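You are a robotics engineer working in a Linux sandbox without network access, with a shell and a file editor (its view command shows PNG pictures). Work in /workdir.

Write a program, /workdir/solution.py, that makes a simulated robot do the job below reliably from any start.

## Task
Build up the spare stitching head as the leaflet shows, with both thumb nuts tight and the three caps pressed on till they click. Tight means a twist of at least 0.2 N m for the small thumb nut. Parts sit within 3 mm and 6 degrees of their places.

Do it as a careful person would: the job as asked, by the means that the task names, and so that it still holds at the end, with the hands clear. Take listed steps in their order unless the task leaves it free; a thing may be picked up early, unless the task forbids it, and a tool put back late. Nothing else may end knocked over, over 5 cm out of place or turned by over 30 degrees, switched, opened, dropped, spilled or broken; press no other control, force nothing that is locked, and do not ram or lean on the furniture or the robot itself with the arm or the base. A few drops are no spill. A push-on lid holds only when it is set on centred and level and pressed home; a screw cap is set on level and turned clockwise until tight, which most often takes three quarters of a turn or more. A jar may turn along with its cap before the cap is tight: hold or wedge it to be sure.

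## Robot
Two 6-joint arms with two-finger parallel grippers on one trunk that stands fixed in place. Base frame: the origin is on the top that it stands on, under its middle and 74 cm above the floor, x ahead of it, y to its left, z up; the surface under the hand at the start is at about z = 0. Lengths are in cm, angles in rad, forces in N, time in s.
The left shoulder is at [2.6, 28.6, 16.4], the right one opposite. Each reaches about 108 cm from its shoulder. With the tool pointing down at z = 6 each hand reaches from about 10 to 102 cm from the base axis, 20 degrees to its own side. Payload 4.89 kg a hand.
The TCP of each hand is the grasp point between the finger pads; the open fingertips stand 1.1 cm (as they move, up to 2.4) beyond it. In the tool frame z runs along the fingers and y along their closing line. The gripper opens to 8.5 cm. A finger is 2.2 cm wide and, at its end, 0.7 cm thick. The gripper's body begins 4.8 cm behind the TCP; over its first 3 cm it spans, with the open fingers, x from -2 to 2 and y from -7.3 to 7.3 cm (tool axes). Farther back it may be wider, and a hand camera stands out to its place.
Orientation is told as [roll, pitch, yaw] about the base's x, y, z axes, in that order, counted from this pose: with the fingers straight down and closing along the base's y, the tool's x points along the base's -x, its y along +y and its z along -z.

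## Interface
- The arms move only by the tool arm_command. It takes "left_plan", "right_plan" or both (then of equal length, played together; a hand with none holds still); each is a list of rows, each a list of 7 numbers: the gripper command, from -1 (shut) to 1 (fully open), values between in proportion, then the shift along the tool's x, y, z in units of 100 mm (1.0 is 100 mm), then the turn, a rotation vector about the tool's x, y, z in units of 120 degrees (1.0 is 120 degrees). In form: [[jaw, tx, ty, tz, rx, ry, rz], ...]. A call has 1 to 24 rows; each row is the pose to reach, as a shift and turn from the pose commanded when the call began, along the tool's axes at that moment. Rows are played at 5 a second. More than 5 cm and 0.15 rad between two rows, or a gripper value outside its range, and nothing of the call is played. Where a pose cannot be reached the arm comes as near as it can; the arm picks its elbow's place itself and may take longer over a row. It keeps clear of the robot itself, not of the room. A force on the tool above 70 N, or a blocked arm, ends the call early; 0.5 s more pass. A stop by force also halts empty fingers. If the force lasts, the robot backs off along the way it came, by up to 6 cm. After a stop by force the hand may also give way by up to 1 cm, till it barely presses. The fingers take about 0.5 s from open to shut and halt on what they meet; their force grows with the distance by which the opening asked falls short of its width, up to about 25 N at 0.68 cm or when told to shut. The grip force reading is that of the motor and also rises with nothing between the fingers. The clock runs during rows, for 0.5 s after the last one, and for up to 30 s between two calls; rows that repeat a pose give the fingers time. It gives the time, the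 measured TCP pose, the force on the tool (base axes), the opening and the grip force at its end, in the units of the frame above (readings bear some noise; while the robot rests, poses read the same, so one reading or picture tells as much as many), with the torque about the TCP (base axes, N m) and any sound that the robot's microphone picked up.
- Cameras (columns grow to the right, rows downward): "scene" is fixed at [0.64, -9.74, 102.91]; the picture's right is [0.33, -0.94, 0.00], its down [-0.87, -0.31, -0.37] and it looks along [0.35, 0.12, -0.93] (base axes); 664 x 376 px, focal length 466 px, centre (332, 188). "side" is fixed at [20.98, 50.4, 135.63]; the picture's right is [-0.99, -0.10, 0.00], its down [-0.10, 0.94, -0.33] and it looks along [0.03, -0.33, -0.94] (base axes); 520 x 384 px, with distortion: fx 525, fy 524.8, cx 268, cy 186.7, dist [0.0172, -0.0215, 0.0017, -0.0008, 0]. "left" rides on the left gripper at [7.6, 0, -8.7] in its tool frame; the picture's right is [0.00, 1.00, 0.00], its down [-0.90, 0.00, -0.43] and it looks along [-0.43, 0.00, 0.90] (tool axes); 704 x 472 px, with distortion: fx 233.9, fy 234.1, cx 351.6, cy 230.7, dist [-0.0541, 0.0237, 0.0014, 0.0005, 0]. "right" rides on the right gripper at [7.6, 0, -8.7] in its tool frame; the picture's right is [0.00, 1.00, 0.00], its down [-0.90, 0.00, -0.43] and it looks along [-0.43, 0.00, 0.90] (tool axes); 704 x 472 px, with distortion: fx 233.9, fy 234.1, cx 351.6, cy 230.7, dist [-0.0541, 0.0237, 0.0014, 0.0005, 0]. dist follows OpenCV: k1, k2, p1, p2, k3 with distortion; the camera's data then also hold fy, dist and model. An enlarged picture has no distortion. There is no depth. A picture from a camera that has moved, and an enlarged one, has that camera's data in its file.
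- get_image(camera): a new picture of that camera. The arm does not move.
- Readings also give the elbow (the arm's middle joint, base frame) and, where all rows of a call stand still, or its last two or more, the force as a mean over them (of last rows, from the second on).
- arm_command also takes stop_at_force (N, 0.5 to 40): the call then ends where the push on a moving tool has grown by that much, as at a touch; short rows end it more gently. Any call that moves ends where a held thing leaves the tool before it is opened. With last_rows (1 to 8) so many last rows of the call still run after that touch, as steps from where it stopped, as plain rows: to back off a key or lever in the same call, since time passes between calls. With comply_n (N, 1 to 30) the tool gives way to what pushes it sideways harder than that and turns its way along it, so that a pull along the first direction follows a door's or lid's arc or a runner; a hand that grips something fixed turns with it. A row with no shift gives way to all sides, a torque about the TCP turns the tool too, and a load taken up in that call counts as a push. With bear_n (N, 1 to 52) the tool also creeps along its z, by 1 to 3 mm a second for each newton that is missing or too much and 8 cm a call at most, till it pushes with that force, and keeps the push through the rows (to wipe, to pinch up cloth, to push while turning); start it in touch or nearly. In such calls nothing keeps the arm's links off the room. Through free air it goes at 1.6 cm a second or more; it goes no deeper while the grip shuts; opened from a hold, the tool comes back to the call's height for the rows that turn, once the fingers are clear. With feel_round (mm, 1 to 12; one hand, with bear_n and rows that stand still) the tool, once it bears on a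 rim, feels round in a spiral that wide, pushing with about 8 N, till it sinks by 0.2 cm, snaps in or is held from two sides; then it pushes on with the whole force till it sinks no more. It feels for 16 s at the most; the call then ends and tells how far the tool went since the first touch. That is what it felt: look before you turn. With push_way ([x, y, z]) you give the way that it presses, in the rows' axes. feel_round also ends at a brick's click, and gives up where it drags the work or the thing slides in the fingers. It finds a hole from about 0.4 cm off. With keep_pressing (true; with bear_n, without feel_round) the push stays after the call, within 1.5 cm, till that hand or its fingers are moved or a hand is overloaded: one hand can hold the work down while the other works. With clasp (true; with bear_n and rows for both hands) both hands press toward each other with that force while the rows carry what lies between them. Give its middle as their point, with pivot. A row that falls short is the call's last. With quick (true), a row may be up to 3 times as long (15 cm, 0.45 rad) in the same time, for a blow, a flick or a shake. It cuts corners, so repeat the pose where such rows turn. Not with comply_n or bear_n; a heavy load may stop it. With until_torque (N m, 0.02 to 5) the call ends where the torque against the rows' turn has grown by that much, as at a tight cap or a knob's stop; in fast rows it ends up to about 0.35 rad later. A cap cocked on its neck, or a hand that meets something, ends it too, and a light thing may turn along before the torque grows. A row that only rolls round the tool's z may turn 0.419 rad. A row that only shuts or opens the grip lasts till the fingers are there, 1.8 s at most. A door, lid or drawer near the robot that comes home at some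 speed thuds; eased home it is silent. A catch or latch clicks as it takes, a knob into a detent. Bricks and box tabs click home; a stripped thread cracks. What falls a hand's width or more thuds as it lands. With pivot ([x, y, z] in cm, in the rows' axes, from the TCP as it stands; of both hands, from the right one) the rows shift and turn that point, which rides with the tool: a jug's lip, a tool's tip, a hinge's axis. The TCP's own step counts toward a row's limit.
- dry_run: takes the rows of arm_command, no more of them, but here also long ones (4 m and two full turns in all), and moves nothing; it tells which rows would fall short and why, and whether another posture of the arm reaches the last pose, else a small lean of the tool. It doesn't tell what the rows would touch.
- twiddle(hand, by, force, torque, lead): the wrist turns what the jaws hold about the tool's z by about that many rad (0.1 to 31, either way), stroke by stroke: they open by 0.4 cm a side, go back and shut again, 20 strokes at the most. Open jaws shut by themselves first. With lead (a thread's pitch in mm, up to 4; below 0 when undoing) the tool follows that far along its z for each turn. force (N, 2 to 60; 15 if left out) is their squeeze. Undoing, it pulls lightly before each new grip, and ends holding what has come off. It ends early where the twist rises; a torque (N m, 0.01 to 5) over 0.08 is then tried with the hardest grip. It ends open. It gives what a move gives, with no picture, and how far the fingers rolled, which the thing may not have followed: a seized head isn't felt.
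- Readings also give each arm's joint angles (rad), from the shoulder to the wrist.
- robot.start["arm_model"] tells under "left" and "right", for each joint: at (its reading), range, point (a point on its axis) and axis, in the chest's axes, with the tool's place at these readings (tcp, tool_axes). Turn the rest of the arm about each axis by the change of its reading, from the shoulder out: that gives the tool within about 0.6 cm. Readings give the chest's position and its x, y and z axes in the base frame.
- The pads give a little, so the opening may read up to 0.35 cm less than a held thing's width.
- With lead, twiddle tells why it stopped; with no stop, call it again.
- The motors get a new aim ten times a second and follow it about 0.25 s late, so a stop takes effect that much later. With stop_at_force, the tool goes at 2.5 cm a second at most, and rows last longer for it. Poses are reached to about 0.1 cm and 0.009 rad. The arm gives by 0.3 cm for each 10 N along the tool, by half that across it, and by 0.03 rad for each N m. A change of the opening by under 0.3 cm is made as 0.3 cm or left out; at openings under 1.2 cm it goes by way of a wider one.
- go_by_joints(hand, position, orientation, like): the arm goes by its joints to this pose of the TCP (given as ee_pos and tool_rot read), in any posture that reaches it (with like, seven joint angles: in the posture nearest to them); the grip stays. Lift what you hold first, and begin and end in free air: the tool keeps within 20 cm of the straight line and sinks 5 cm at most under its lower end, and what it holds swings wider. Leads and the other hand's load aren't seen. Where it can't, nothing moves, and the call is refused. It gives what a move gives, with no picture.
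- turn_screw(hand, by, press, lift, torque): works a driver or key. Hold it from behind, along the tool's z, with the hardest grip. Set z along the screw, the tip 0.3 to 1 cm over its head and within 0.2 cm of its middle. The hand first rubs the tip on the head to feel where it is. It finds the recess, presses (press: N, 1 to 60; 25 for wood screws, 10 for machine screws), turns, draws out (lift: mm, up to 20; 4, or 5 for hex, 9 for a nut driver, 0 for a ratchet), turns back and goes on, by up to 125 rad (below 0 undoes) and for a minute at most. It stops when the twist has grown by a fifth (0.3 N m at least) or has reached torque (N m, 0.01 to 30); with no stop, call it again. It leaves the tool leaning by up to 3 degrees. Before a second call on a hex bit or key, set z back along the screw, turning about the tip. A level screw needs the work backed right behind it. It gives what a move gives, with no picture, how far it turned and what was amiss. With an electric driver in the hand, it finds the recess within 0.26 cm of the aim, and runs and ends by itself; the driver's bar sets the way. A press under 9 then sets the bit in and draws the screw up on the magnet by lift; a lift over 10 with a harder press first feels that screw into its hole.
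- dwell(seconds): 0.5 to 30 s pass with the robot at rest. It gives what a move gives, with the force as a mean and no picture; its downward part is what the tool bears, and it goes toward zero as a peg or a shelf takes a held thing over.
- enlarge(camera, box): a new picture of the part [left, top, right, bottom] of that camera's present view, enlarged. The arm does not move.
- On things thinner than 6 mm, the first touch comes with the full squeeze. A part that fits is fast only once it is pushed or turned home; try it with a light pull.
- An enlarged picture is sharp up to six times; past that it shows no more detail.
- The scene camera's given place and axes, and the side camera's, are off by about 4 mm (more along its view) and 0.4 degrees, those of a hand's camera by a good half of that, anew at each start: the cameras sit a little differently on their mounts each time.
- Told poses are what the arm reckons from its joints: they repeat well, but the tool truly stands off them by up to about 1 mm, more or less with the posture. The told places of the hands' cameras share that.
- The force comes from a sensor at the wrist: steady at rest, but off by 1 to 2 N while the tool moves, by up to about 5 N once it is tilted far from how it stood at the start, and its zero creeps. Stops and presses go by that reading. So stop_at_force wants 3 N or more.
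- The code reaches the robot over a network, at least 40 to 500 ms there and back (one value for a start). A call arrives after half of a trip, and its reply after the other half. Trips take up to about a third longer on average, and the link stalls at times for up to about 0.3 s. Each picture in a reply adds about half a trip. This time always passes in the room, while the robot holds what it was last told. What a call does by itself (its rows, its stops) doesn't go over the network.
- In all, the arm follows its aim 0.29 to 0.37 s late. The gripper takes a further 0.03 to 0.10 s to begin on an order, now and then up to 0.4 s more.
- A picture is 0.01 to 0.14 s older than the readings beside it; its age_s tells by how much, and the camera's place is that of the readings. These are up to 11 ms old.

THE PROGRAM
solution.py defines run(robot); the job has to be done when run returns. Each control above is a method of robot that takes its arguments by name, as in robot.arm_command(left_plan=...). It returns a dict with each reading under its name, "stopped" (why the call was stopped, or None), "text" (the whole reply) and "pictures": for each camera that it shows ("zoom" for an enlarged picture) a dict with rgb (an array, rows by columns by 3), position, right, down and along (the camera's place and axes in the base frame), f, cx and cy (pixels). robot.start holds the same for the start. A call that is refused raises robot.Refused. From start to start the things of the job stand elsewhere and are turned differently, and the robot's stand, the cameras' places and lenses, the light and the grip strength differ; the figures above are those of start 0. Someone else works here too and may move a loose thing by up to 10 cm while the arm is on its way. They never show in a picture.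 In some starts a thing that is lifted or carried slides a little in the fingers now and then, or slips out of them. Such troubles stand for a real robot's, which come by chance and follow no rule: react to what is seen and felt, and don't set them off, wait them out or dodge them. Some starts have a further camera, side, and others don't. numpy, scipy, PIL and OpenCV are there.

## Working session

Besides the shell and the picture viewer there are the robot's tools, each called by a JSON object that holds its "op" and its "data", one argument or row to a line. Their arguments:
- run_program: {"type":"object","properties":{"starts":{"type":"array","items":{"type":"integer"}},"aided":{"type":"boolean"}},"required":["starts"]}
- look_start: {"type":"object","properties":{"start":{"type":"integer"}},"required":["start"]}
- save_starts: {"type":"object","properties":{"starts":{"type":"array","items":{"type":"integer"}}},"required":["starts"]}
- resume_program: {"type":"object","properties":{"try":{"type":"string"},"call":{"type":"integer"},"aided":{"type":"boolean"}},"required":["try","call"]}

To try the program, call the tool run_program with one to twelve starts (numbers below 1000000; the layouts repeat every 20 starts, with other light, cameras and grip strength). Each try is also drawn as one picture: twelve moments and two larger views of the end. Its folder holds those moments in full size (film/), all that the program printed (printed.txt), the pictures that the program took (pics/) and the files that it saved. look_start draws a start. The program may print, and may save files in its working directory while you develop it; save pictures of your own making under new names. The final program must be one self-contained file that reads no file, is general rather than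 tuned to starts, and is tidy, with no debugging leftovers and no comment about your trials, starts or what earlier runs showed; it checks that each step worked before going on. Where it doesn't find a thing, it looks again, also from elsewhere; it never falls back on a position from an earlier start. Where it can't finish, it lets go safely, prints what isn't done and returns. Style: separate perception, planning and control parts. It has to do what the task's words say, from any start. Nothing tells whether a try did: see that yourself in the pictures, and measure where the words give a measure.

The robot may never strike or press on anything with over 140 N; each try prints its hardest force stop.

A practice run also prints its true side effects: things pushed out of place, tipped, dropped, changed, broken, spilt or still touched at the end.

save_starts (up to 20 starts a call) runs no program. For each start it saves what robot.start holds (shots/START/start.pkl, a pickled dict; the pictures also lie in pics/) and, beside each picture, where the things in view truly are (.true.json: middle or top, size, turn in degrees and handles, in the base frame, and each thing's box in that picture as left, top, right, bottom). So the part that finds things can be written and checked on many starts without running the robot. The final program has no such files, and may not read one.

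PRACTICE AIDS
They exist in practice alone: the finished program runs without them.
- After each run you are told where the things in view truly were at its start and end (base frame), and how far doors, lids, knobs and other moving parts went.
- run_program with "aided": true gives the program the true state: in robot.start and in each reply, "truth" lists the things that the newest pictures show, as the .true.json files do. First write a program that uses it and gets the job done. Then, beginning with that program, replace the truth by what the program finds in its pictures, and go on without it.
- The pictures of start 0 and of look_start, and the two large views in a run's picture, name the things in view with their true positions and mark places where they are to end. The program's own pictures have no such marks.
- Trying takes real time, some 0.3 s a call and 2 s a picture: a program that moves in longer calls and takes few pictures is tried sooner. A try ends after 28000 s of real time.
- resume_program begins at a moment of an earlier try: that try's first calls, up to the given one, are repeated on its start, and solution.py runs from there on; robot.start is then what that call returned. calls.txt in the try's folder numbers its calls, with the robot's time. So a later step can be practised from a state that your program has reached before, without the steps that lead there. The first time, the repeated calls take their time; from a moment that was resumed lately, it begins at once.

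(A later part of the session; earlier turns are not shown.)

```bash
cd /workdir; cat src/f_kin.py src/g_plan.py
```

```text
# ======================================================================================
# Planning: the arms' reach
# ======================================================================================

def tool_pose(position, yaw, lean=(0.0, 0.0)):
    """The tool pointing down, turned by yaw, then leant by a level rotation vector."""
    return pose(position, turn([lean[0], lean[1], 0.0]) @ turn_z(yaw) @ TOOL_DOWN)


def yaw_and_lean(tool):
    swing = turn_between(-UP, tool[:3, 2])
    return yaw_of(swing.T @ tool[:3, :3] @ TOOL_DOWN), turn_of(swing)[:2]


def line(start, goal, step, extra_spin=0.0):
    """Poses on the straight way from start to goal, no more than a row apart."""
    (yaw, lean), (end_yaw, end_lean) = yaw_and_lean(start), yaw_and_lean(goal)
    spin = wrapped(end_yaw - yaw) + extra_spin
    shift = goal[:3, 3] - start[:3, 3]
    count = max(1, math.ceil(np.linalg.norm(shift) / step), math.ceil((abs(spin) + math.dist(lean, end_lean)) / 0.14))
    return [tool_pose(start[:3, 3] + shift * t, yaw + spin * t, lean + (end_lean - lean) * t)
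            for t in np.arange(1, count + 1) / count]


class Arm:
    """The links of one arm, elbow up, as they follow from the tool's pose."""

    def __init__(self, start, side):
        model = start["arm_model"][side]
        points, across = np.array(model["point"]) + start["chest position"], np.array(model["axis"][1])
        in_plane = points - np.outer(points @ across, across)
        self.sign = 1.0 if side == "left" else -1.0
        self.base = points[0]
        self.offset = abs((points[5] - points[0]) @ across)
        self.upper, self.fore = math.dist(in_plane[1], in_plane[3]), math.dist(in_plane[3], in_plane[4])
        self.knuckle = abs((points[6] - points[5]) @ model["axis"][5])
        self.length = (np.array(model["tcp"]) + start["chest position"] - points[5]) @ model["tool_axes"][2]

    def axes(self, heading):
        """Forward and inward directions of the arm's plane."""
        cos, sin = math.cos(heading), math.sin(heading)
        return np.array([cos, sin, 0.0]), self.sign * np.array([sin, -cos, 0.0])

    def stance(self, inward_turn, radius, height):
        """The pose with the tool down and the wrist unrolled, given by the swing of the arm."""
        forward, inward = self.axes(-self.sign * inward_turn)
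        place = self.base + radius * forward + self.offset * inward
        return tool_pose([*place[:2], height], -self.sign * inward_turn)

    def wrist(self, tool):
        """The wrist's middle, the arm's heading and the direction of the short link to the wrist."""
        centre = tool[:3, 3] - self.length * tool[:3, 2]
        dx, dy = (centre - self.base)[:2]
        heading = math.atan2(dy, dx) + self.sign * math.asin(min(1.0, self.offset / math.hypot(dx, dy)))
        return centre, heading, self.sign * np.cross(self.axes(heading)[1], tool[:3, 2])

    def roll(self, tool):
        """The angle of the last joint."""
        link = self.wrist(tool)[2]
        return -self.sign * math.atan2(link @ tool[:3, 1], -link @ tool[:3, 0])

    def balls(self, tool):
        """Spheres (x, y, z, radius) round the elbow and wrist; None if the pose is out of reach."""
        centre, heading, link = self.wrist(tool)
        forward, inward = self.axes(heading)
        end = centre - self.knuckle * unit(link) - self.offset * inward
        span = math.dist(end, self.base)
        if not 16.0 < span < self.upper + self.fore - 1.0 or np.linalg.norm(link) < 0.3:
            return None
        lift = math.atan2((end - self.base) @ forward, end[2] - self.base[2])
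        lift -= math.acos((span ** 2 + self.upper ** 2 - self.fore ** 2) / (2 * span * self.upper))
        elbow = self.base + self.upper * (math.sin(lift) * forward + math.cos(lift) * UP)
        return np.array([[*(elbow - 1.5 * inward), 6.5], [*(elbow + 14 * inward), 6.5], [*(elbow + end) / 2, 4.8],
                         [*(end - 2 * inward), 4.8], [*(end + self.offset * inward), 5.5], [*centre, 6.0]])

    def route(self, start, waypoints, step):
        """Poses along straight lines, with the wrist rolling the way that keeps it in its range."""
        poses = []
        for goal in waypoints:
            leg = line(start, goal, step)
            rolls = np.unwrap([self.roll(frame) for frame in [start, *leg]])
            excess = self.roll(goal) - rolls[-1]
            poses += line(start, goal, step, self.sign * excess) if abs(excess) > 1 else leg
            start = goal
        return poses


# ======================================================================================
# Planning: what is where, and how to take hold of it
# ======================================================================================

TRAVEL_HEIGHT = 13.5
ROOM_BEHIND, ROOM_TO_THE_RIGHT = 19.5, 23.0   # how far beyond the board's edges the arms may swing


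def above(tool):
    return pose([*tool[:2, 3], max(TRAVEL_HEIGHT, tool[2, 3])], tool[:3, :3])


class Scene:
    """What is known of the things on the table."""

    def __init__(self):
        self.board = self.body = self.bare = None
        self.leaflet, self.loose, self.mistaken, self.fitted = [], [], [], {}

    def assembly(self):
        return [(BODY, self.body), *placed(self.fitted, self.body)]

    def floor(self):
        return [(TABLE, np.eye(4)), (BOARD, self.board), (BLOCK, self.body)]

    def things(self, without):
        return [*self.leaflet, *self.assembly(), *(part.solid for part in self.loose if part is not without)]

    def ground(self, point):
        return BOARD_TOP if on_board(self.board, point) else 0.0

    def wanted(self, kind):
        return kind.count - sum(step.kind is kind for step in self.fitted)

    def update_setting(self, tops):
        """Find the board, the body and the leaflet in a survey."""
        board = find_board(tops)
        self.board = self.board if board is None else board
        if self.board is None:
            raise Trouble("the board was not found")
        self.leaflet = find_leaflet(tops, self.board) or self.leaflet
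        self.body = find_body(tops, self.board, self.fitted)

    def update_parts(self, tops):
        """Find the loose parts and the bare stretches of the board in a survey."""
        self.bare = cv2.distanceTransform(np.uint8(~opened(~find_wood(tops), 0.3)), cv2.DIST_L2, 3) * PITCH
        found = [part for top in tops for part in find_parts(top, self, [kind for kind in KINDS if self.wanted(kind)])]
        for part in found:
            part.score *= 0.8 ** sum(other.kind is part.kind and math.dist(other.centre, part.centre) < 2.0
                                     for other in self.mistaken)
        self.loose = []
        for part in sorted(found, key=lambda part: -part.score):
            known = sum(other.kind is part.kind for other in self.loose)
            taken = any(clearance([a.solid], np.array([[*b.centre[:2], a.centre[2]]])) < 0.3
                        for other in self.loose for a, b in ((part, other), (other, part)))
            if part.score > 0.4 and known < self.wanted(part.kind) and not taken:
                self.loose.append(part)

    def seat_of(self, step):
        """The step's seat in the base frame, following the fitted parts that it goes on."""
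        frames = {other.kind: frame for other, frame in self.fitted.items()}
        position, yaw = step.seat[:3, 3].copy(), yaw_of(step.seat)
        if step.kind is DRIVER:
            position[1], yaw = frames[BENDER][1, 3], wrapped(yaw_of(frames[BENDER]), np.pi)
        elif step.kind is LINK:
            a, b = apply(frames[DRIVER], [*DRIVER_PIN, 0])[:2], apply(frames[CRANK], [*CRANK_PIN, 0])[:2]
            position[:2], yaw = (a + b) / 2, math.atan2(*(b - a)[::-1])
        elif step.kind is CRANK_CAP:
            position[:2] = apply(frames[CRANK], [*CRANK_PIN, 0])[:2]
        elif step.kind is SWIVEL:
            position[:2] = frames[PLATE][:2, 3]
        return self.body @ pose(position, turn_z(yaw))

    def admits(self, arm, tool):
        """Whether the arm's links and the gripper keep off the table, the leaflet and the walls in this pose."""
        balls = arm.balls(tool)
        if balls is None:
            return False
        if self.board is None:
            return True
        local, radii = apply(inverse(self.board), balls[:, :3]), balls[:, 3]
        return ((local[:, 0] + radii < BOARD_SIZE[0] / 2 + ROOM_BEHIND).all()
                and (radii - local[:, 1] < BOARD_SIZE[1] / 2 + ROOM_TO_THE_RIGHT).all()
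                and (local[:, 2] - radii > 10.0).all()
                and clearance(self.leaflet, balls[:, :3], 8.0) > 7.5
                and clearance(self.leaflet, apply(tool, gripper_points(4.0)[::3])) > 0.3)

    def free_spots(self, part):
        """Places on the bare board with room to put the part down, the best first."""
        points, room = GRID[::14, ::14].reshape(-1, 3), np.minimum(self.bare[::14, ::14].ravel(), 8.0)
        for other in self.loose:
            if other is not part:
                room = np.minimum(room, np.linalg.norm(points - other.centre, axis=1) - other.kind.radius)
        handiness = 0.05 * points[:, 0] - 0.08 * np.abs(points[:, 1])
        merit = room + handiness - 0.06 * np.linalg.norm(points - part.centre, axis=1)
        spots = []
        for index in np.argsort(-merit):
            if room[index] > part.kind.width / 2 + 1.5 and all(math.dist(points[index], spot) > 7 for spot in spots):
                spots.append(points[index])
        return spots[:6]


@dataclass
class Grip:
    """A pose of the tool with the fingers round a part."""
    tool: np.ndarray
    width: float
    gap: float
    cost: float


class Planner:
    """Chooses grips for one arm; confirm asks the robot whether it can reach a pose."""

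    def __init__(self, scene, arm, confirm):
        self.scene, self.arm, self.confirm = scene, arm, confirm
        self.answers = {}

    def reaches(self, tool):
        key = (*tool[:3, 3].round(0), *tool[:3, :3].round(1).ravel())
        if key not in self.answers:
            self.answers[key] = self.confirm(tool)
        return self.answers[key]

    def rate(self, tool, width, part, margins, lifts):
        """The best grip at or a little over this pose in which nothing else is touched; None if there is none."""
        if tool[2, 2] > -0.5 or abs(self.arm.roll(tool)) > 2.8 or not self.scene.admits(self.arm, tool):
            return None
        solids, grips = self.scene.floor() + self.scene.things(part), []
        for margin in margins:
            points = apply(tool, np.vstack([gripper_points(width), gripper_points(width + margin)]))
            lift = next((lift for lift in lifts if clearance(solids, points + lift * UP, 0.1) > 0.06), None)
            if lift is not None:
                room = clearance(solids, points + (lift + 0.45) * UP, 0.55)
                cost = 2 * lift - 3 * min(room, margin / 2 + 0.15) + 0.1 * self.arm.roll(tool) ** 2
                grips.append(Grip(shifted(tool, lift * UP), width, width + margin, cost))
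                if room > 0.5:
                    break
        return min(grips, key=lambda grip: grip.cost, default=None)

    def ranked(self, choices, part, margins, lifts, handicap=0.0):
        grips = list(filter(None, (self.rate(tool, width, part, margins, lifts) for tool, width in choices)))
        for grip in grips:
            grip.cost += handicap
        return sorted(grips, key=lambda grip: grip.cost)

    def first_reached(self, grips):
        return next((grip for grip in grips if self.reaches(grip.tool)), None)

    def square_grips(self, part):
        """Grips with the fingers along the part's own upright, as it has to be held to go on; off centre if need be."""
        kind, grips = part.kind, []
        spins = np.arange(24) * np.pi / 12 if kind.round else (0, np.pi)
        depth = [0, 0, kind.tip + finger_reach(kind.width)]
        for aside in (0.0, 0.35, 0.7) if kind.radius < 3 else (0.0, 0.7, 1.4):
            choices = [(part.frame @ pose(depth, turn_z(spin) @ TOOL_DOWN) @ pose([x, 0, 0]), kind.width)
                       for spin in spins for x in {aside, -aside}]
            grips += self.ranked(choices, part, (1.4, 0.8, 0.5), (0.0, 0.12, 0.24), aside)
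            if sum(grip.cost < -0.9 for grip in grips) > len(spins) / 4:
                break
        return sorted(grips, key=lambda grip: grip.cost)

    def slanted_grips(self, part):
        """Grips across a round part that is not upright, with the tool leaning so that it can turn the part over.

        Where there is little room, they are off centre, or askew so that the closing fingers swing the part round.
        """
        kind, axis, grips = part.kind, part.frame[:3, 2], []
        azimuths = math.atan2(axis[1], axis[0]) + np.array([0, np.pi])
        if abs(axis[2]) > 0.98:
            azimuths = yaw_of(self.scene.board) + np.arange(12) * np.pi / 6
        ways = [(apply(part.frame, [0, 0, kind.waist]), azimuth, lean, kind.width)
                for azimuth in azimuths for lean in (0.0, 0.3, -0.3, 0.6, -0.6, 0.97, -0.97)]
        if abs(axis[2]) < 0.3:
            ways += [(part.centre, azimuth + np.pi / 2, lean, kind.height)
                     for azimuth in azimuths for lean in (0.0, 0.3, -0.3)]
        for aside, askew in ((0.0, 0.0), (0.35, 0.0), (0.7, 0.0), (0.5, 0.35), (0.5, 0.7)):
            if sum(grip.cost < -0.9 for grip in grips) > len(ways) / 4 or askew and grips:
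                break
            choices = [(pose(point, turn_z(azimuth + skew) @ turn_y(lean) @ TOOL_DOWN)
                        @ pose([x, 0, (0.3 if lean else 0.45) - finger_reach(width)]), width)
                       for point, azimuth, lean, width in ways for x in {aside, -aside} for skew in {askew, -askew}]
            grips += self.ranked(choices, part, (1.4,) if askew else (1.4, 0.8, 0.5), np.arange(4) * 0.12, 1.5 * aside)
        return grips

    def seating(self, step, part, held, width):
        """The tool's pose that brings the part, held so, into the step's seat; None if there is no room."""
        kind, seat = step.kind, self.scene.seat_of(step)
        if kind.round:
            first = -yaw_of(seat @ inverse(held)) + yaw_of(self.scene.body)
            spins = first + np.arange(24) * np.pi / 12
        else:
            spins = (0, np.pi)[:2 - kind.keyed]
        choices = [(seat @ pose(axes=turn_z(spin)) @ inverse(held), width) for spin in spins]
        return self.first_reached(self.ranked(choices, part, (0.9, 0.6), (0.0, 0.1, 0.2, 0.3, 0.4)))

    def laying(self, part, held, width, axis):
        """The tool's pose that puts the part on a free spot, with its axis turned to the given direction."""
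        kind = part.kind
        axes = turn_between(part.frame[:3, 2], axis) @ part.frame[:3, :3]
        for spot in self.scene.free_spots(part):
            centre = spot + UP * kind.rest_height(axes)
            frames = [kind.posed(centre, turn_z(yaw) @ axes) for yaw in np.arange(12) * np.pi / 6]
            frames = [frame for frame in frames if clearance(self.scene.things(part), apply(frame, kind.skin)) > 0.8
                      and on_board(self.scene.board, apply(frame, kind.skin), 0.5).all()]
            choices = [(frame @ inverse(held), width) for frame in frames]
            grip = self.first_reached(self.ranked(choices, part, (1.0,), np.arange(7) * 0.12))
            if grip:
                return grip
        return None

    def plan_fitting(self, step, part):
        """A grip from which the part can go straight to its seat."""
        for grip in self.square_grips(part):
            if self.reaches(grip.tool):
                if self.seating(step, part, inverse(grip.tool) @ part.frame, grip.width):
                    return grip
                if part.kind.round:
                    break
        return None

    def plan_moving(self, part):
        """A grip and the direction for the part's axis that leave it on a free spot, as near to upright as can be."""
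        axis = part.frame[:3, 2]
        grips = self.square_grips(part)
        if part.kind.round and axis[2] < 0.98:
            grips += self.slanted_grips(part)
        ways = []
        for grip in grips:
            level = unit(np.cross(grip.tool[:3, 1], UP))
            if abs(axis[2]) < 0.7:
                targets = [UP, unit(axis * [1, 1, 0])]
            else:
                targets = [UP] if axis[2] > 0 else [level, -level, -UP]
            for target in targets:
                pointing = turn_between(axis, target) @ grip.tool[:3, 2]
                if pointing[2] < -0.5:
                    ways.append((grip.cost - 10 * target[2] + 2 * pointing[2], grip, target))
        for _, grip, target in sorted(ways, key=lambda way: way[0]):
            if self.reaches(grip.tool) and self.laying(part, inverse(grip.tool) @ part.frame, grip.width, target):
                return grip, target
        raise OutOfReach(f"no way to take hold of the {part.kind.name}")

    def viewpoint(self, point, now, other_eye=None):
        """A pose for a close look at the point, well apart from the other eye if there is one."""
        choices = []
        for yaw in yaw_and_lean(now)[0] + np.arange(12) * np.pi / 6:
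            for aside in (0.0, 4.0, -4.0):
                tool = tool_pose([*point[:2], max(TRAVEL_HEIGHT, point[2] + 8)], yaw) @ pose([0, aside, 0])
                distinct = other_eye is None or math.dist(apply(tool, CAMERA_PLACE), other_eye) > 9.0
                if distinct and abs(self.arm.roll(tool)) < 2.8 and self.scene.admits(self.arm, tool):
                    choices.append((apart(tool, now)[1] + 0.3 * abs(aside) + 0.3 * self.arm.roll(tool) ** 2, tool))
        for _, tool in sorted(choices, key=lambda choice: choice[0]):
            if self.reaches(tool):
                return tool
        raise OutOfReach("no way to look there")
```

```bash
cd /workdir; cat src/h_control.py
```

```text
# ======================================================================================
# Control: one arm
# ======================================================================================

GIVE = 0.035  # cm that the arm yields along the tool for each newton


class Hand:
    """One arm with its gripper and camera, moved by absolute poses of the TCP."""

    def __init__(self, robot, side, readings, scene):
        self.robot, self.side, self.readings, self.scene = robot, side, readings, scene
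        self.arm = Arm(robot.start, side)
        self.mount, self.calibrated, self.wood = np.eye(4), False, None
        self.lens = robot.start["pictures"][side]
        self.camera = inverse(self.pose) @ self.view(self.lens).told
        self.aim, self.gap = self.pose, MAX_OPENING
        self.snapped = False

    def read(self, name):
        return np.array(self.readings[f"{self.side}_{name}"], float)

    @property
    def pose(self):
        return pose(self.read("ee_pos"), Rotation.from_euler("xyz", self.read("tool_rot")).as_matrix() @ TOOL_DOWN)

    @property
    def opening(self):
        return float(self.read("opening"))

    def note(self, reply):
        """Keep the newest readings and sounds, and correct the estimate of the commanded pose by the measured one."""
        self.readings.update({key: value for key, value in reply.items() if key.startswith(("left_", "right_"))})
        for sound in re.findall("snap|click|pop", " ".join(re.findall("heard:.*", reply["text"]))):
            self.snapped = sound != "pop"
        far, turned = apart(self.aim, self.pose)
        share = 1.0 if reply["stopped"] or far > 0.3 or turned > 0.02 else 0.3
        lag = inverse(self.aim) @ self.pose
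        self.aim = self.aim @ pose(share * lag[:3, 3], turn(share * turn_of(lag[:3, :3])))
        return reply

    def rows(self, poses):
        jaw = float(np.clip(2 * self.gap / MAX_OPENING - 1, -1, 1))
        rows, swing = [], np.zeros(3)
        for step in inverse(self.aim) @ np.array(poses):
            short = turn_of(step[:3, :3])
            swing = min(short, short - 2 * np.pi * unit(short), key=lambda way: math.dist(way, swing))
            rows.append([jaw, *map(float, step[:3, 3] / 10), *map(float, swing / (2 * np.pi / 3))])
        return rows

    def play(self, poses, **options):
        """Go through the poses, in as many calls as it takes; gives the last reply."""
        while True:
            count = 1
            while count < min(len(poses), 24) and apart(self.aim, poses[count])[1] < 2.6:
                count += 1
            try:
                reply = self.robot.arm_command(**{f"{self.side}_plan": self.rows(poses[:count])}, **options)
            except self.robot.Refused as refusal:
                raise Trouble(f"a move was refused: {refusal}") from refusal
            goal, poses = poses[count - 1], poses[count:]
            self.aim = goal
            self.note(reply)
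            if reply["stopped"] or not poses or apart(self.pose, goal)[0] > 1.5:
                return reply
            poses = line(self.aim, poses[0], 4.0) + poses[1:]

    def go(self, *waypoints, step=3.5):
        """Move through free air and come to rest."""
        for route in (waypoints, waypoints[-1:]):
            poses = self.arm.route(self.aim, route, step)
            reply = self.play(poses + poses[-1:])
            far, turned = apart(self.pose, waypoints[-1])
            if far < 0.25 and turned < 0.01 or reply["stopped"] or far > 2.5:
                break
        if reply["stopped"] or far > 0.6 or turned > 0.03:
            raise Trouble(f"the {self.side} hand did not get there: {reply['stopped'] or 'out of reach'}")

    def way_to(self, goal):
        """Waypoints over everything on the table to above the goal, if both the scene and the robot allow them."""
        for detour in ([], [self.arm.stance(0.5, 48, 20)]):
            waypoints = [above(self.aim), *detour, above(goal)]
            poses = self.arm.route(self.aim, [*waypoints, goal], 4.0)
            picks = [poses[i] for i in np.unique(np.linspace(0, len(poses) - 1, 22).round().astype(int))]
            if all(self.scene.admits(self.arm, tool) for tool in picks[2:]):
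                try:
                    if "fall short" not in self.robot.dry_run(**{f"{self.side}_plan": self.rows(picks)})["text"]:
                        return waypoints
                except self.robot.Refused:
                    pass
        return None

    def planner(self):
        return Planner(self.scene, self.arm, lambda tool: self.way_to(tool) is not None)

    def travel(self, goal):
        waypoints = self.way_to(goal)
        if waypoints is None:
            raise OutOfReach(f"the {self.side} hand has no clear way there")
        self.go(*waypoints, step=3.0)

    def rise(self):
        self.go(shifted(self.aim, 0.8 * UP), above(shifted(self.aim, 0.8 * UP)), step=2.0)

    def sink(self, goal, slow_from):
        """Go straight down to the goal, slowly over the last stretch; tells whether something stopped the hand."""
        poses = line(self.aim, goal, 0.14)
        if self.aim[2, 3] > goal[2, 3] + slow_from:
            turning_point = shifted(goal, slow_from * UP)
            poses = line(self.aim, turning_point, 0.5) + line(turning_point, goal, 0.14)
        return bool(self.play(poses + poses[-1:], stop_at_force=5)["stopped"])

    def feel_round(self):
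        self.play([self.aim] * 3, bear_n=10, feel_round=3.5)
        self.aim = self.pose

    def press(self, force):
        """Bear down with this force for a moment, then ease off."""
        reply = self.play([self.aim] * 14, bear_n=force)
        bottom = self.aim = self.pose
        if not reply["stopped"]:
            self.aim = shifted(bottom, -GIVE * force * UP)
        self.play(line(self.aim, shifted(bottom, 0.3 * UP), 0.5) + [shifted(bottom, 0.3 * UP)])

    def twiddle(self, **options):
        try:
            reply = self.note(self.robot.twiddle(hand=self.side, **options))
        except self.robot.Refused as refusal:
            raise Trouble(f"turning was refused: {refusal}") from refusal
        self.aim, self.gap = self.pose, self.opening
        return reply

    def set_gap(self, gap):
        self.gap = gap
        self.play([self.aim] * 4)

    def view(self, picture):
        return View(picture, self.mount, self.pose, self.opening)

    def look_at(self, point, zoom):
        """An enlarged picture with the point as near to its middle as can be."""
        x, y, z = apply(inverse(self.pose @ self.camera @ self.mount), point)
        ray = np.array([x, y]) / max(z, 1.0)
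        ray *= 1 + self.lens["dist"][0] * min(ray @ ray, 1.0)
        pixel = ray * self.lens["f"] + [self.lens["cx"], self.lens["cy"]]
        size = np.array(self.lens["rgb"].shape[1::-1])
        corner = np.clip(pixel - size / zoom / 2, 0, size - size / zoom)
        box = [int(value) for value in (*corner, *(corner + size / zoom))]
        return self.view(self.robot.enlarge(camera=self.side, box=box)["pictures"]["zoom"])

    def look_twice(self, point, zoom):
        """Close views of the point from two directions."""
        views, planner = [], self.planner()
        for _ in range(2):
            self.travel(planner.viewpoint(point, self.aim, views[0].eye if views else None))
            views.append(self.look_at(point, zoom))
        return views

    def look_down(self, places):
        """Views from high above those of the places that can be reached, with the camera looking straight down."""
        self.gap, views = MAX_OPENING, []
        for x, y in places:
            try:
                self.travel(tool_pose([x + 3.2, y, 42], 0.0, (0.0, 0.44)))
            except OutOfReach:
                continue
            views.append(self.look_at([x, y, BOARD_TOP], 2.8))
        return views

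    def top_views(self, views):
        """The views redrawn on the board's plane, by what is now known of this camera's place and colour cast."""
        for view in views:
            view.camera = view.told @ self.mount
        tops = [TopView(view) for view in views]
        if tops and self.wood is None:
            self.wood = np.median([top.wood for top in tops], axis=0)
        for top in tops:
            top.wood = self.wood
        return tops
```

```bash
cd /workdir; cat src/i_job.py
```

```text
# ======================================================================================
# Control: the job
# ======================================================================================

SURVEY_PLACES = {"right": [(45, -24), (19, -17), (31, 6)], "left": [(19, 20), (45, 8), (47, 38), (31, 38)]}
SURVEY_SHIFTS = [(0, 0), (-4, -7), (2, 7), (-7, 2)]
ATTEMPTS = 16  # for each step; turning a part over takes up to three of them
NUT_PITCH = 1.0
NUT_TORQUES = (0.3, 0.3, 0.3, 0.3, 0.27, 0.27, 0.25, 0.25)  # a weak grip slips before it reaches the higher ones


class Assembler:
    """Carries out the leaflet's steps with one hand at a time, while the other is parked overhead."""

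    def __init__(self, robot):
        self.scene, readings = Scene(), dict(robot.start)
        self.hands = [Hand(robot, side, readings, self.scene) for side in ("right", "left")]
        self.hand = None
        self.part = self.held = None
        self.surveys, self.stale = 0, True

    # ---- the two arms ----

    def hands_in_turn(self):
        return sorted(self.hands, key=lambda hand: hand is not self.hand)

    def rest(self):
        """Bring both hands up and to their own sides."""
        for hand in self.hands_in_turn():
            hand.gap = MAX_OPENING
            if hand.aim[2, 3] < 20:
                hand.travel(hand.arm.stance(0.4, 47, 20))
            via = [hand.arm.stance(0.45, 47, 42)] if hand.aim[2, 3] > 55 else []
            hand.go(*via, hand.arm.stance(0.1, 47, 42))
        self.hand = None

    def use(self, hand):
        if hand is not self.hand:
            self.rest()
            for other in self.hands:
                if other is not hand:
                    other.go(other.arm.stance(0.45, 47, 42), other.arm.stance(1.05, 37, 64))
            self.hand = hand

    def hand_for(self, part, step):
        """The hand that has the part and its seat best within reach; the one at work if that will do."""
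        places = part.centre[:2], self.scene.seat_of(step)[:2, 3]

        def strain(hand):
            spans = [math.dist(place, hand.arm.base[:2]) for place in places]
            return sum(max(0, 29 - span, span - 84) for span in spans) + (hand is not self.hand)

        hands = [hand for hand in self.hands if hand.calibrated and hand not in part.beyond]
        if not hands:
            raise Trouble(f"neither hand can get at the {part.kind.name}")
        return min(hands, key=strain)

    # ---- looking ----

    def survey(self):
        """Look over the whole table from high up, each time from somewhat different places."""
        shift, views = SURVEY_SHIFTS[self.surveys % len(SURVEY_SHIFTS)], {}
        self.surveys += 1
        for hand in self.hands_in_turn():
            self.use(hand)
            views[hand] = hand.look_down(np.array(SURVEY_PLACES[hand.side], float) + shift)
        self.scene.update_setting([top for hand in views for top in hand.top_views(views[hand])])
        for hand in self.hands_in_turn():
            if not hand.calibrated:
                self.use(hand)
                self.calibrate(hand)
        self.scene.update_parts([top for hand in views for top in hand.top_views(views[hand])])
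        self.stale = False

    def calibrate(self, hand):
        """Find how the camera sits on the hand, by looking at the body with the wrist turned four ways."""
        scene, views = self.scene, []
        for roll, along in ((-2.2, 0), (-0.7, 5), (0.8, -5), (2.3, 0)):
            point = apply(scene.body, [along, 0, DECK])
            heading = hand.arm.wrist(tool_pose(point, 0))[1]
            try:
                hand.travel(tool_pose([*point[:2], 15], heading + roll))
            except OutOfReach:
                continue
            views.append(hand.look_at(point, 2.0))
        if len(views) >= 3:
            agreement, body, mount = calibrate(views, scene.body, placed(scene.fitted, scene.body))
            if agreement < 0.6:
                raise Trouble("the body is not where it was seen")
            scene.body, hand.mount, hand.calibrated = body, mount, True

    def close_views(self, kind, point):
        return self.hand.look_twice(point, 3.2 if kind.radius > 3 else 5.0)

    def relocate(self, part):
        """Measure a loose part's pose from close by."""
        hand, scene = self.hand, self.scene
        hand.gap = 6.0
        views = self.close_views(part.kind, part.centre)
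        found = locate(part.kind, part.frame, views, hand.wood, scene.assembly(), scene.floor())
        if found.score < 0.38:
            scene.mistaken.append(part)
            raise Trouble(f"the {part.kind.name} is not where it was seen")
        part.frame = found.frame

    def check_hold(self, width):
        """Make sure that the part is still in the fingers, and see how it sits there."""
        hand, kind = self.hand, self.part.kind
        if hand.opening < min(width - 0.5, 0.75 * width):
            raise Trouble(f"the {kind.name} has left the fingers")
        view = hand.look_at(apply(hand.pose @ self.held, kind.centre), 2.2 if kind.radius > 3 else 4.5)
        held, borne = measure_hold(kind, self.held, view)
        if borne < 0.45:
            raise Trouble(f"the {kind.name} does not sit in the fingers as it should")
        self.held = held
        self.part.frame = hand.pose @ held

    # ---- handling ----

    def pick(self, part, grip):
        hand = self.hand
        hand.gap = grip.gap
        hand.travel(grip.tool)
        hand.sink(grip.tool, 1.2)
        miss = (inverse(grip.tool) @ hand.pose)[:3, 3]
        if np.linalg.norm(miss) > 0.4:
            raise Trouble(f"the fingers met something on the way to the {part.kind.name}")
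        hand.set_gap(0.0)
        if not -0.4 < hand.opening - grip.width < 0.25:
            hand.set_gap(grip.gap)
            raise Trouble(f"the fingers did not close on the {part.kind.name}")
        self.part, self.held = part, pose(-miss * [1, 0, 1]) @ inverse(grip.tool) @ part.frame
        hand.rise()

    def let_go(self, gap):
        self.part.frame = self.hand.pose @ self.held
        self.hand.set_gap(gap)
        self.part = self.held = None

    def put_down(self, width, axis):
        """Lay the held part on a free spot, with its axis in the given direction."""
        hand, part = self.hand, self.part
        grip = hand.planner().laying(part, self.held, width, axis)
        if grip is None:
            raise Trouble(f"there is no room to put the {part.kind.name} down")
        hand.travel(grip.tool)
        hand.sink(shifted(grip.tool, -0.3 * UP), 1.2)
        self.let_go(grip.gap)
        hand.rise()
        part.frame[2, 3] += BOARD_TOP + part.kind.rest_height(part.frame[:3, :3]) - part.centre[2]
        part.beyond.clear()

    def insert(self, step, width):
        """Bring the held part over its seat, take aim there and lower it, feeling for the way if it stops short."""
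        hand, scene, part, planner = self.hand, self.scene, self.part, self.hand.planner()
        for _ in range(4):
            for looks in range(4):
                grip = planner.seating(step, part, self.held, width)
                if grip is None:
                    raise Trouble(f"the {part.kind.name} cannot go on as it is held")
                far, turned = apart(above(grip.tool), hand.aim)
                if looks and far < 0.4 and turned < 0.03:
                    break
                hand.travel(grip.tool)
                self.take_aim(step, width)
            home = scene.seat_of(step)[2, 3] + step.loose
            hand.go(above(grip.tool))
            hand.sink(shifted(grip.tool, -0.45 * UP), step.missed + 1.1)
            for _ in range(3):
                before = self.foot_height()
                if before > home + 0.17:
                    hand.feel_round()
                if self.foot_height() > before - 0.2:
                    break
            part.frame, proud = hand.pose @ self.held, self.foot_height() - home
            if -0.6 < proud < min(0.45, (step.missed - step.loose) / 2) and hand.opening > 0.75 * width:
                return grip.gap
            hand.rise()
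        raise Trouble(f"the {part.kind.name} does not go on")

    def foot_height(self):
        return (self.hand.pose @ self.held)[2, 3]

    def take_aim(self, step, width):
        hand, scene = self.hand, self.scene
        self.check_hold(width)
        view = hand.look_at(scene.seat_of(step)[:3, 3], 2.0)
        body, borne = measure_body(scene.body, view, [*placed(scene.fitted, scene.body), self.part.solid])
        if borne < 0.55:
            raise Trouble("the body is not where it was seen")
        scene.body = body

    def press_cap(self, step):
        """Press on the cap with the shut fingertips, harder each time, until it clicks."""
        hand = self.hand
        top = self.scene.seat_of(step)[:3, 3] + (step.kind.height + step.loose + finger_reach(0.0)) * UP
        touch = tool_pose(top, yaw_and_lean(hand.aim)[0])
        hand.go(shifted(hand.aim, 2.0 * UP), shifted(touch, 1.0 * UP), step=1.5)
        hand.set_gap(0.0)
        for force in (25, 38, 50):
            hand.sink(shifted(touch, -0.6 * UP), 2.0)
            hand.press(force)
            if hand.snapped:
                return
        raise Trouble(f"the {step.kind.name} did not click")

    def tighten_nut(self, step):
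        """Spin the nut down its stud until the twist shows that it is tight."""
        hand, seat = self.hand, self.scene.seat_of(step)[:3, 3]
        grasp = seat + (step.kind.tip + finger_reach(step.kind.width)) * UP
        start = tool_pose(grasp + step.loose * UP, yaw_and_lean(hand.aim)[0])
        far, turned = apart(start, hand.pose)
        if far > 0.22 or turned > 0.02:
            hand.set_gap(step.kind.width + 0.8)
            hand.go(start, step=0.3)
        for torque in NUT_TORQUES:
            said = hand.twiddle(by=16, force=15, torque=torque, lead=NUT_PITCH)["stopped"] or ""
            reached = re.search(r"about ([\d.]+) N m", said)
            if "torque asked" in said or reached and float(reached[1]) >= torque - 0.04:
                return
            if hand.pose[2, 3] < grasp[2] - 0.2:
                hand.go(pose([*hand.aim[:2, 3], grasp[2] + 0.1], hand.aim[:3, :3]))
        raise Trouble("the thumb nut did not get tight")

    def inspect(self, step, part):
        """Look whether the part sits in its seat, and if so count it as fitted."""
        hand, scene, kind = self.hand, self.scene, step.kind
        seat = scene.seat_of(step)
        if not kind.keyed and seat[:3, 0] @ part.frame[:3, 0] < 0:
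            seat = seat @ pose(axes=turn_z(np.pi))
        hand.gap = 6.0
        views, others = self.close_views(kind, apply(seat, kind.centre)), scene.assembly()
        frame = scan(kind.shape, seat, views, lattice(0.3, 0.3, 0.2, 0.05), others)[0]
        frame = fit(kind.shape, frame, views, [0.2, 0.2, 0.2, 0.03, 0.03, 0.05], (0.1, 0.07, 0.05, 0.03), others)
        off = inverse(seat) @ frame
        rise = np.abs(apply(off, kind.skin) - kind.skin)[:, 2].max()
        seated = math.hypot(*off[:2, 3]) < 0.3 and rise < 0.28 and tilt_of(off) < 0.1
        if likeness(kind, frame, views, hand.wood, others) > 0.36 and seated:
            top = apply(off, [0, 0, kind.height])
            scene.loose.remove(part)
            scene.fitted[step] = inverse(scene.body) @ seat @ pose([*top[:2], 0], turn_z(yaw_of(off)))
        else:
            print(f"the {kind.name} does not sit right yet")

    # ---- the steps ----

    def attempt(self, step):
        """Take one part a stage further: onto its seat, or else to a better place and the better way up."""
        scene = self.scene
        if self.stale:
            self.survey()
        parts = [part for part in scene.loose if part.kind is step.kind]
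        if not parts:
            raise Trouble(f"no {step.kind.name} was found")
        part = min(parts, key=lambda part: (len(part.beyond), math.dist(part.centre, scene.seat_of(step)[:3, 3])))
        hand = self.hand_for(part, step)
        self.use(hand)
        try:
            self.relocate(part)
            planner = hand.planner()
            grip = planner.plan_fitting(step, part)
            grip, axis = (grip, None) if grip else planner.plan_moving(part)
        except OutOfReach:
            part.beyond.add(hand)
            return
        self.pick(part, grip)
        if axis is not None:
            self.part.frame = hand.pose @ self.held
            self.put_down(grip.width, axis)
            return
        hand.snapped = False
        gap = self.insert(step, grip.width)
        if step.finish == "screw":
            self.tighten_nut(step)
        self.let_go(max(gap, hand.gap))
        if step.finish == "press" and not hand.snapped:
            self.press_cap(step)
        hand.rise()
        self.inspect(step, part)

    def recover(self):
        """Get the working hand empty and clear."""
        hand = self.hand
        if hand is None:
            return
        try:
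            if self.part and hand.gap == 0 and hand.opening > 0.5:
                hand.rise()
                self.part.frame = hand.pose @ self.held
                axis = self.part.frame[:3, 2]
                resting = UP * np.sign(axis[2]) if abs(axis[2]) > 0.7 else unit(axis * [1, 1, 0])
                self.put_down(round(hand.opening, 1), resting)
        except Trouble as trouble:
            print(trouble)
            hand.sink(pose([*hand.aim[:2, 3], 2.5], hand.aim[:3, :3]), 0.5)
        self.part = self.held = None
        hand.set_gap(min(hand.opening + 0.8, MAX_OPENING))
        hand.rise()

    def carry_out(self, step):
        for _ in range(ATTEMPTS):
            try:
                self.attempt(step)
            except Trouble as trouble:
                print(f"{trouble}; looking again")
                self.stale = True
                self.clear_up(self.recover)
            if step in self.scene.fitted:
                print(f"fitted the {step.kind.name}")
                return True
        return False

    @staticmethod
    def clear_up(action):
        try:
            action()
        except Trouble as trouble:
            print(trouble)


def run(robot):
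    assembler = Assembler(robot)
    for step in LEAFLET_STEPS:
        if not assembler.carry_out(step):
            break
    assembler.clear_up(assembler.rest)
    missing = [step.kind.name for step in LEAFLET_STEPS if step not in assembler.scene.fitted]
    print(f"not done: {', '.join(missing)}" if missing else "the stitching head is built up")
```

```bash
cd /workdir; cat exp/dbg.py exp/lib.py exp/res.py exp/lg.sh mk.sh; ls runs | tail -20; ls runs/024_start303 runs/024_start301
```

```text
import pickle,time,builtins,traceback
np.set_printoptions(precision=2,suppress=True,linewidth=170)
_log=open('log.txt','w');_rec=[];_st={'calls':0,'t':0,'truth':None,'t0':time.time()}
def _L(*a): builtins.print(f"[{_st['calls']:4d}]",*a,file=_log,flush=True)
def print(*a):
    _L('>>',*a)
    if not str(a[0]).startswith('fitted'): builtins.print(f"[{_st['calls']}]",str(a[0])[:150])
class _Robot:
    def __init__(s,r): s.r=r;s.start=r.start;s.Refused=r.Refused
    def __getattr__(s,n):
        def f(**k):
            _st['calls']+=1;d=getattr(s.r,n)(**k)
            x=[l for l in d['text'].splitlines() if not l.startswith(('left_','right_','chest','time','right joints','left joints','every row'))]
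            if n=='dry_run':
                if 'fall short' in d['text']: _L('   dry',d['text'][:150].replace('\n',' '))
            elif n not in('enlarge','get_image') and x: _L('  ',n,{a:b for a,b in k.items() if 'plan' not in a},' | '.join(x).replace("the force on the tool changed by as much as was asked; the commanded pose now lies on the row's line, as far along as the tool got",'FORCE').replace('; the commanded pose is now the measured one','')[:230])
            return d
        return f
def _slim(o):
    if isinstance(o,View):
        v=copy.copy(o);v.smoothed={};v.gripper=None;d=dict(v.__dict__);d['gap']=o.gripper.boxes[0][0][1]*2;return ('View',d)
    if isinstance(o,TopView): return ('Top',_slim(o.view),o.wood)
    if isinstance(o,Kind): return ('Kind',o.name)
    if isinstance(o,Shape): return ('Shape',next((k.name for k in KINDS if k.shape is o),'body'))
    if isinstance(o,(list,tuple)): return [_slim(x) for x in o]
    return o if isinstance(o,(np.ndarray,float,int,str)) else None
def _dump(name,args): pickle.dump(_slim(args),open(f"{_st['calls']:04d}_{name}.pkl",'wb'))
def _wrap(name,show):
    f=globals()[name]
    def g(*a,**k):
        r=f(*a,**k);_dump(name,a);_L('  ',name,*show(r,*a));return r
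    globals()[name]=g
_d=lambda r:np.degrees(turn_of(r))
_wrap('locate',lambda r,k,g,*a:(k.name,r.centre,'moved',r.centre-apply(g,k.centre),'tilt',round(np.degrees(tilt_of(r.frame))),'score',round(r.score,2)))
_wrap('measure_hold',lambda r,k,h,v:(apply(r[0],k.centre)-apply(h,k.centre),_d(r[0][:3,:3]@h[:3,:3].T),round(r[1],2)))
_wrap('measure_body',lambda r,b,*a:(r[0][:3,3]-b[:3,3],round(r[1],2)))
_cal=calibrate
def calibrate(*a):
    _dump('calibrate',a);r=_cal(*a);_L('   calibrate',round(r[0],2),r[1][:3,3],r[2][:3,3],_d(r[2][:3,:3]));return r
def _meth(cls,name,show,before=None):
    f=getattr(cls,name)
    def g(s,*a,**k):
        if before: before(s,*a)
        r=f(s,*a,**k);_L(*show(r,s,*a));return r
    setattr(cls,name,g)
_meth(Scene,'update_setting',lambda r,s,t:('setting',s.board[:2,3],s.body[:3,3],round(support(BODY,s.body,[max((top.view for top in t), key=lambda view: view.outline(BODY, s.body, spacing=0.5)[3].sum())],placed(s.fitted,s.body))[0],2)),lambda s,t:_dump('setting',[t]))
_meth(Scene,'update_parts',lambda r,s,t:('survey body',s.body[:3,3],round(np.degrees(yaw_of(s.body))),'leaf',[(f[:2,3],np.array(sh.boxes[0])[:,1]) for sh,f in s.leaflet],'\n'+'; '.join(f'{p.kind.name} {p.centre[0]:.1f},{p.centre[1]:.1f} {p.score:.2f} t{np.degrees(tilt_of(p.frame)):.0f}' for p in sorted(s.loose,key=lambda p:p.kind.name))),lambda s,t:_dump('survey',[t]))
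_meth(Assembler,'pick',lambda r,s,p,g:('  picked',s.hand.side,'gap',round(g.gap,1),'cost',round(g.cost,2),'lean',round(np.degrees(np.arccos(min(1,-g.tool[2,2])))),'op',s.hand.opening,'F',s.hand.read('grip_force'),'held',apply(s.held,p.kind.centre)))
_meth(Assembler,'insert',lambda r,s,st,w:('  inserted',(inverse(s.scene.seat_of(st))@s.hand.pose@s.held)[:3,3]))
_meth(Assembler,'put_down',lambda r,s,w,a:('  put down',s.hand.pose[:2,3],a))
_meth(Hand,'press',lambda r,s,F:('  pressed',F,s.pose[:3,3],s.snapped))
_lk=likeness
def likeness(k,f,views,*a):
    r=_lk(k,f,views,*a);_st['lk']=(r,f,views,k,a);return r
def _insp(r,s,st,p):
    v,f,views,k,a=_st['lk'];_dump('inspect',[k,f,views,*a])
    return '  inspect',st.kind.name,(inverse(s.scene.seat_of(st))@f)[:3,3],round(np.degrees(tilt_of(f)),1),round(v,2),round(time.time()-_st['t0'])
_meth(Assembler,'inspect',_insp)
_run=run
def run(robot):
    try: _run(_Robot(robot))
    except Exception: _L(traceback.format_exc());raise
import pickle,glob,sys,time
SRC=sorted(glob.glob('/workdir/src/[a-z]_*.py'))
exec(compile("".join(open(f).read() for f in SRC),'lib','exec'))
NAMES={'black bender bar':'bender bar','blue driver bar':'driver bar','yellow crank arm':'crank arm','bronze drive link':'drive link','steel feed roller':'feed roller','white wire roller':'wire roller','green face plate':'face plate','wire swivel':'wire swivel','red crank cap':'crank cap','black roller cap':'roller cap','small thumb nut':'thumb nut'}
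KN={k.name:k for k in KINDS}
def load(n):
    return pickle.load(open(f'/workdir/data/{n}.pkl','rb'))
def draw(view,shape,frame,others=(),crop=None,col=(255,0,255)):
    im=view.rgb.copy()
    _,px,_,w=view.outline(shape,frame,others,0.06)
    for p in px: cv2.circle(im,(int(round(p[0])),int(round(p[1]))),0,col,-1)
    if crop:
        c=view.project(frame[:3,3]+[0,0,.6]);r=int(crop*view.scale(frame[:3,3]))
        im=cv2.getRectSubPix(im,(2*r,2*r),(float(c[0]),float(c[1])))
    return im
def sheet(ims,name,cols=4,w=352):
    ims=[cv2.resize(i,(w,int(w*ims[0].shape[0]/ims[0].shape[1])),interpolation=cv2.INTER_AREA) for i in ims]
    while len(ims)%cols: ims.append(ims[0]*0)
    cv2.imwrite(name,np.vstack([np.hstack(ims[i:i+cols]) for i in range(0,len(ims),cols)])[:,:,::-1])
import json
from PIL import Image
np.set_printoptions(precision=2,suppress=True,linewidth=170)
def unslim(o):
    if isinstance(o,tuple) and o and o[0]=='View':
        v=View.__new__(View);v.__dict__.update(o[1]);v.gripper=gripper_shape(o[1]['gap']);v.smoothed={};return v
    if isinstance(o,tuple) and o and o[0]=='Top':
        t=TopView(unslim(o[1]));t.wood=o[2];return t
    if isinstance(o,tuple) and o and o[0]=='Kind': return KN[o[1]]
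    if isinstance(o,tuple) and o and o[0]=='Shape': return KN[o[1]].shape if o[1] in KN else BODY
    if isinstance(o,list): return [unslim(x) for x in o]
    return o
def rundir(n): return sorted(glob.glob(f'/workdir/runs/{int(n):03d}_*'))[0]+'/'
def pk(n,name): return unslim(pickle.load(open(glob.glob(rundir(n)+f'*{name}*.pkl')[0],'rb')))
def rd(name): return sorted(glob.glob(f'/workdir/runs/*{name}'))[-1]+'/'
def pk(run,name): return unslim(pickle.load(open(sorted(glob.glob(rd(run)+f'*{name}*.pkl'))[0],'rb')))
def scene_of(tops,nfit=0):
    s=Scene();s.fitted={st:st.seat for st in LEAFLET_STEPS[:nfit]};s.update_setting(tops);return s
def crop(view,point,r,size=200):
    c=view.project(np.array(point,float));k=int(r*view.scale(np.array(point,float)))
    return cv2.resize(cv2.getRectSubPix(view.rgb,(2*k,2*k),(float(c[0]),float(c[1]))),(size,size),interpolation=cv2.INTER_CUBIC)
def label(im,t):
    im=im.copy();cv2.putText(im,t,(2,12),0,.42,(0,0,0),3);cv2.putText(im,t,(2,12),0,.42,(255,255,0),1);return im

def floor_of(f):
    import re,os
    x,y=map(float,re.search(r'setting \[(.*?)\]',open(os.path.dirname(f)+'/log.txt').read())[1].split())
    return [(TABLE,np.eye(4)),(BOARD,pose([x,y,0])),(BLOCK,unslim(pickle.load(open(sorted(glob.glob(os.path.dirname(f)+'/*locate.pkl'))[0],'rb')))[4][0][1])]

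_full=run
def run(robot):
    global LEAFLET_STEPS
    robot.start['pictures']={s:robot.get_image(camera=s)['pictures'][s] for s in('left','right')}
    init=Scene.__init__
    done,LEAFLET_STEPS=LEAFLET_STEPS[:NFIT],LEAFLET_STEPS[NFIT:NEND]
    def f(s):
        init(s);s.fitted={st:st.seat for st in done}
    Scene.__init__=f
    _full(robot)
#!/bin/bash
# lg.sh run_glob from to : compact log
awk -v a=${2:-0} -v b=${3:-99999} '/^\[/{n=substr($0,2,4)+0} n>=a&&n<=b' /workdir/runs/$1/log.txt | sed -e "s/arm_command {'stop_at_force': 5} stopped in row \([0-9]*\) (\(.\)[a-z]* hand): FORCE/touch r\1 \2/" -e "s/arm_command {'bear_n': 10, 'feel_round': 3.5} the [a-z]* tool went since the first touch:/feel/" -e "s/| stopped in row 3 ([a-z]* hand): it sank and bears again, or is held from two sides/ok/" -e "s/{'hand': '[a-z]*', 'by'/{/" -e 's/  */ /g' | cut -c1-${W:-420}
#!/bin/bash
# mk.sh [extra files] : builds solution.py from src, plus optional debug files
cd /workdir; cat src/[a-z]_*.py "$@" > solution.py; python3 -m py_compile solution.py && python3 -c "import solution" ; rm -f log.txt
021_start215
021_start217
021_start218
021_start219
021_start232
021_start235
022_start203
023_start215
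024_start300
024_start301
024_start303
024_start304
024_start307
024_start309
024_start310
024_start311
024_start313
024_start314
024_start315
024_start316
runs/024_start301:
0027_setting.pkl
0040_calibrate.pkl
0057_calibrate.pkl
0057_survey.pkl
0071_locate.pkl
0083_measure_hold.pkl
0084_measure_body.pkl
0096_inspect.pkl
0104_locate.pkl
0116_measure_hold.pkl
0117_measure_body.pkl
0130_inspect.pkl
0138_locate.pkl
0151_measure_hold.pkl
0152_measure_body.pkl
0164_inspect.pkl
0178_locate.pkl
0190_measure_hold.pkl
0191_measure_body.pkl
0203_inspect.pkl
0211_locate.pkl
0223_measure_hold.pkl
0224_measure_body.pkl
0228_measure_hold.pkl
0229_measure_body.pkl
0242_inspect.pkl
0250_locate.pkl
0262_measure_hold.pkl
0263_measure_body.pkl
0276_inspect.pkl
0284_locate.pkl
0308_setting.pkl
0331_setting.pkl
0354_setting.pkl
0377_setting.pkl
0400_setting.pkl
0423_setting.pkl
0446_setting.pkl
0469_setting.pkl
0492_setting.pkl
0515_setting.pkl
0538_setting.pkl
0561_setting.pkl
0584_setting.pkl
0607_setting.pkl
0630_setting.pkl
calls.txt
film
film.png
log.txt
pics
printed.txt
solution.py

runs/024_start303:
0027_setting.pkl
0040_calibrate.pkl
0057_calibrate.pkl
0057_survey.pkl
calls.txt
film
film.png
log.txt
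pics
printed.txt
solution.py
```

```bash
cd /workdir; cat runs/024_start303/printed.txt; tail -5 runs/024_start303/calls.txt; tail -12 runs/024_start303/log.txt | cut -c1-600; free -m; cat /sys/fs/cgroup/memory.max /sys/fs/cgroup/memory.peak /sys/fs/cgroup/memory.events 2>/dev/null; dmesg 2>/dev/null | tail; du -sh runs; df -h /workdir | tail -1
```

```text
67 142.6 s enlarge
68 142.9 s dry_run
69 143.1 s dry_run
70 146.8 s arm_command
71 146.9 s enlarge
[  27] setting [37.05 13.1 ] [32.15 13.09  1.2 ] 0.73
[  40]    calibrate 0.82 [32.18 12.99  1.2 ] [-0.08  0.11 -0.09] [-0.05  0.05 -0.15]
[  57]    calibrate 0.79 [32.03 12.99  1.2 ] [-0.   -0.04 -0.33] [ 0.13 -0.25  0.2 ]
[  57] survey body [32.03 12.99  1.2 ] -90 leaf [(array([54.15, 11.42]), array([-19.02,  22.83]))] 
bender bar 52.3,46.1 0.83 t2; crank arm 42.0,5.6 0.96 t1; crank cap 50.8,11.2 0.96 t3; drive link 27.0,40.1 0.93 t3; driver bar 40.5,40.0 0.95 t7; face plate 33.6,40.1 0.86 t2; feed roller 44.1,-4.9 0.82 t0; feed roller 52.8,-20.2 0.78 t2; roller cap 18.4,26.0 0.93 t1; roller cap 22.3,-2.2 0.91 t4; swivel's holder 46.6,14.0 0.71 t0; thumb nut 36.6,-18.8 0.86 t1; thumb nut 36.9,-24.2 0.80 t3; wire roller 45.2,10.8 0.88 t1; wire roller 46.5,-11.9 0.87 t0; wire roller 41.4,-28.5 0.86 t1; wire swivel 49.2,28.5 0.89 t180
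               total        used        free      shared  buff/cache   available
Mem:            3984         335        3693          13         160        3649
Swap:              0           0           0
9.1G	runs
/dev/vda        252G   11G   71G  14% /
```

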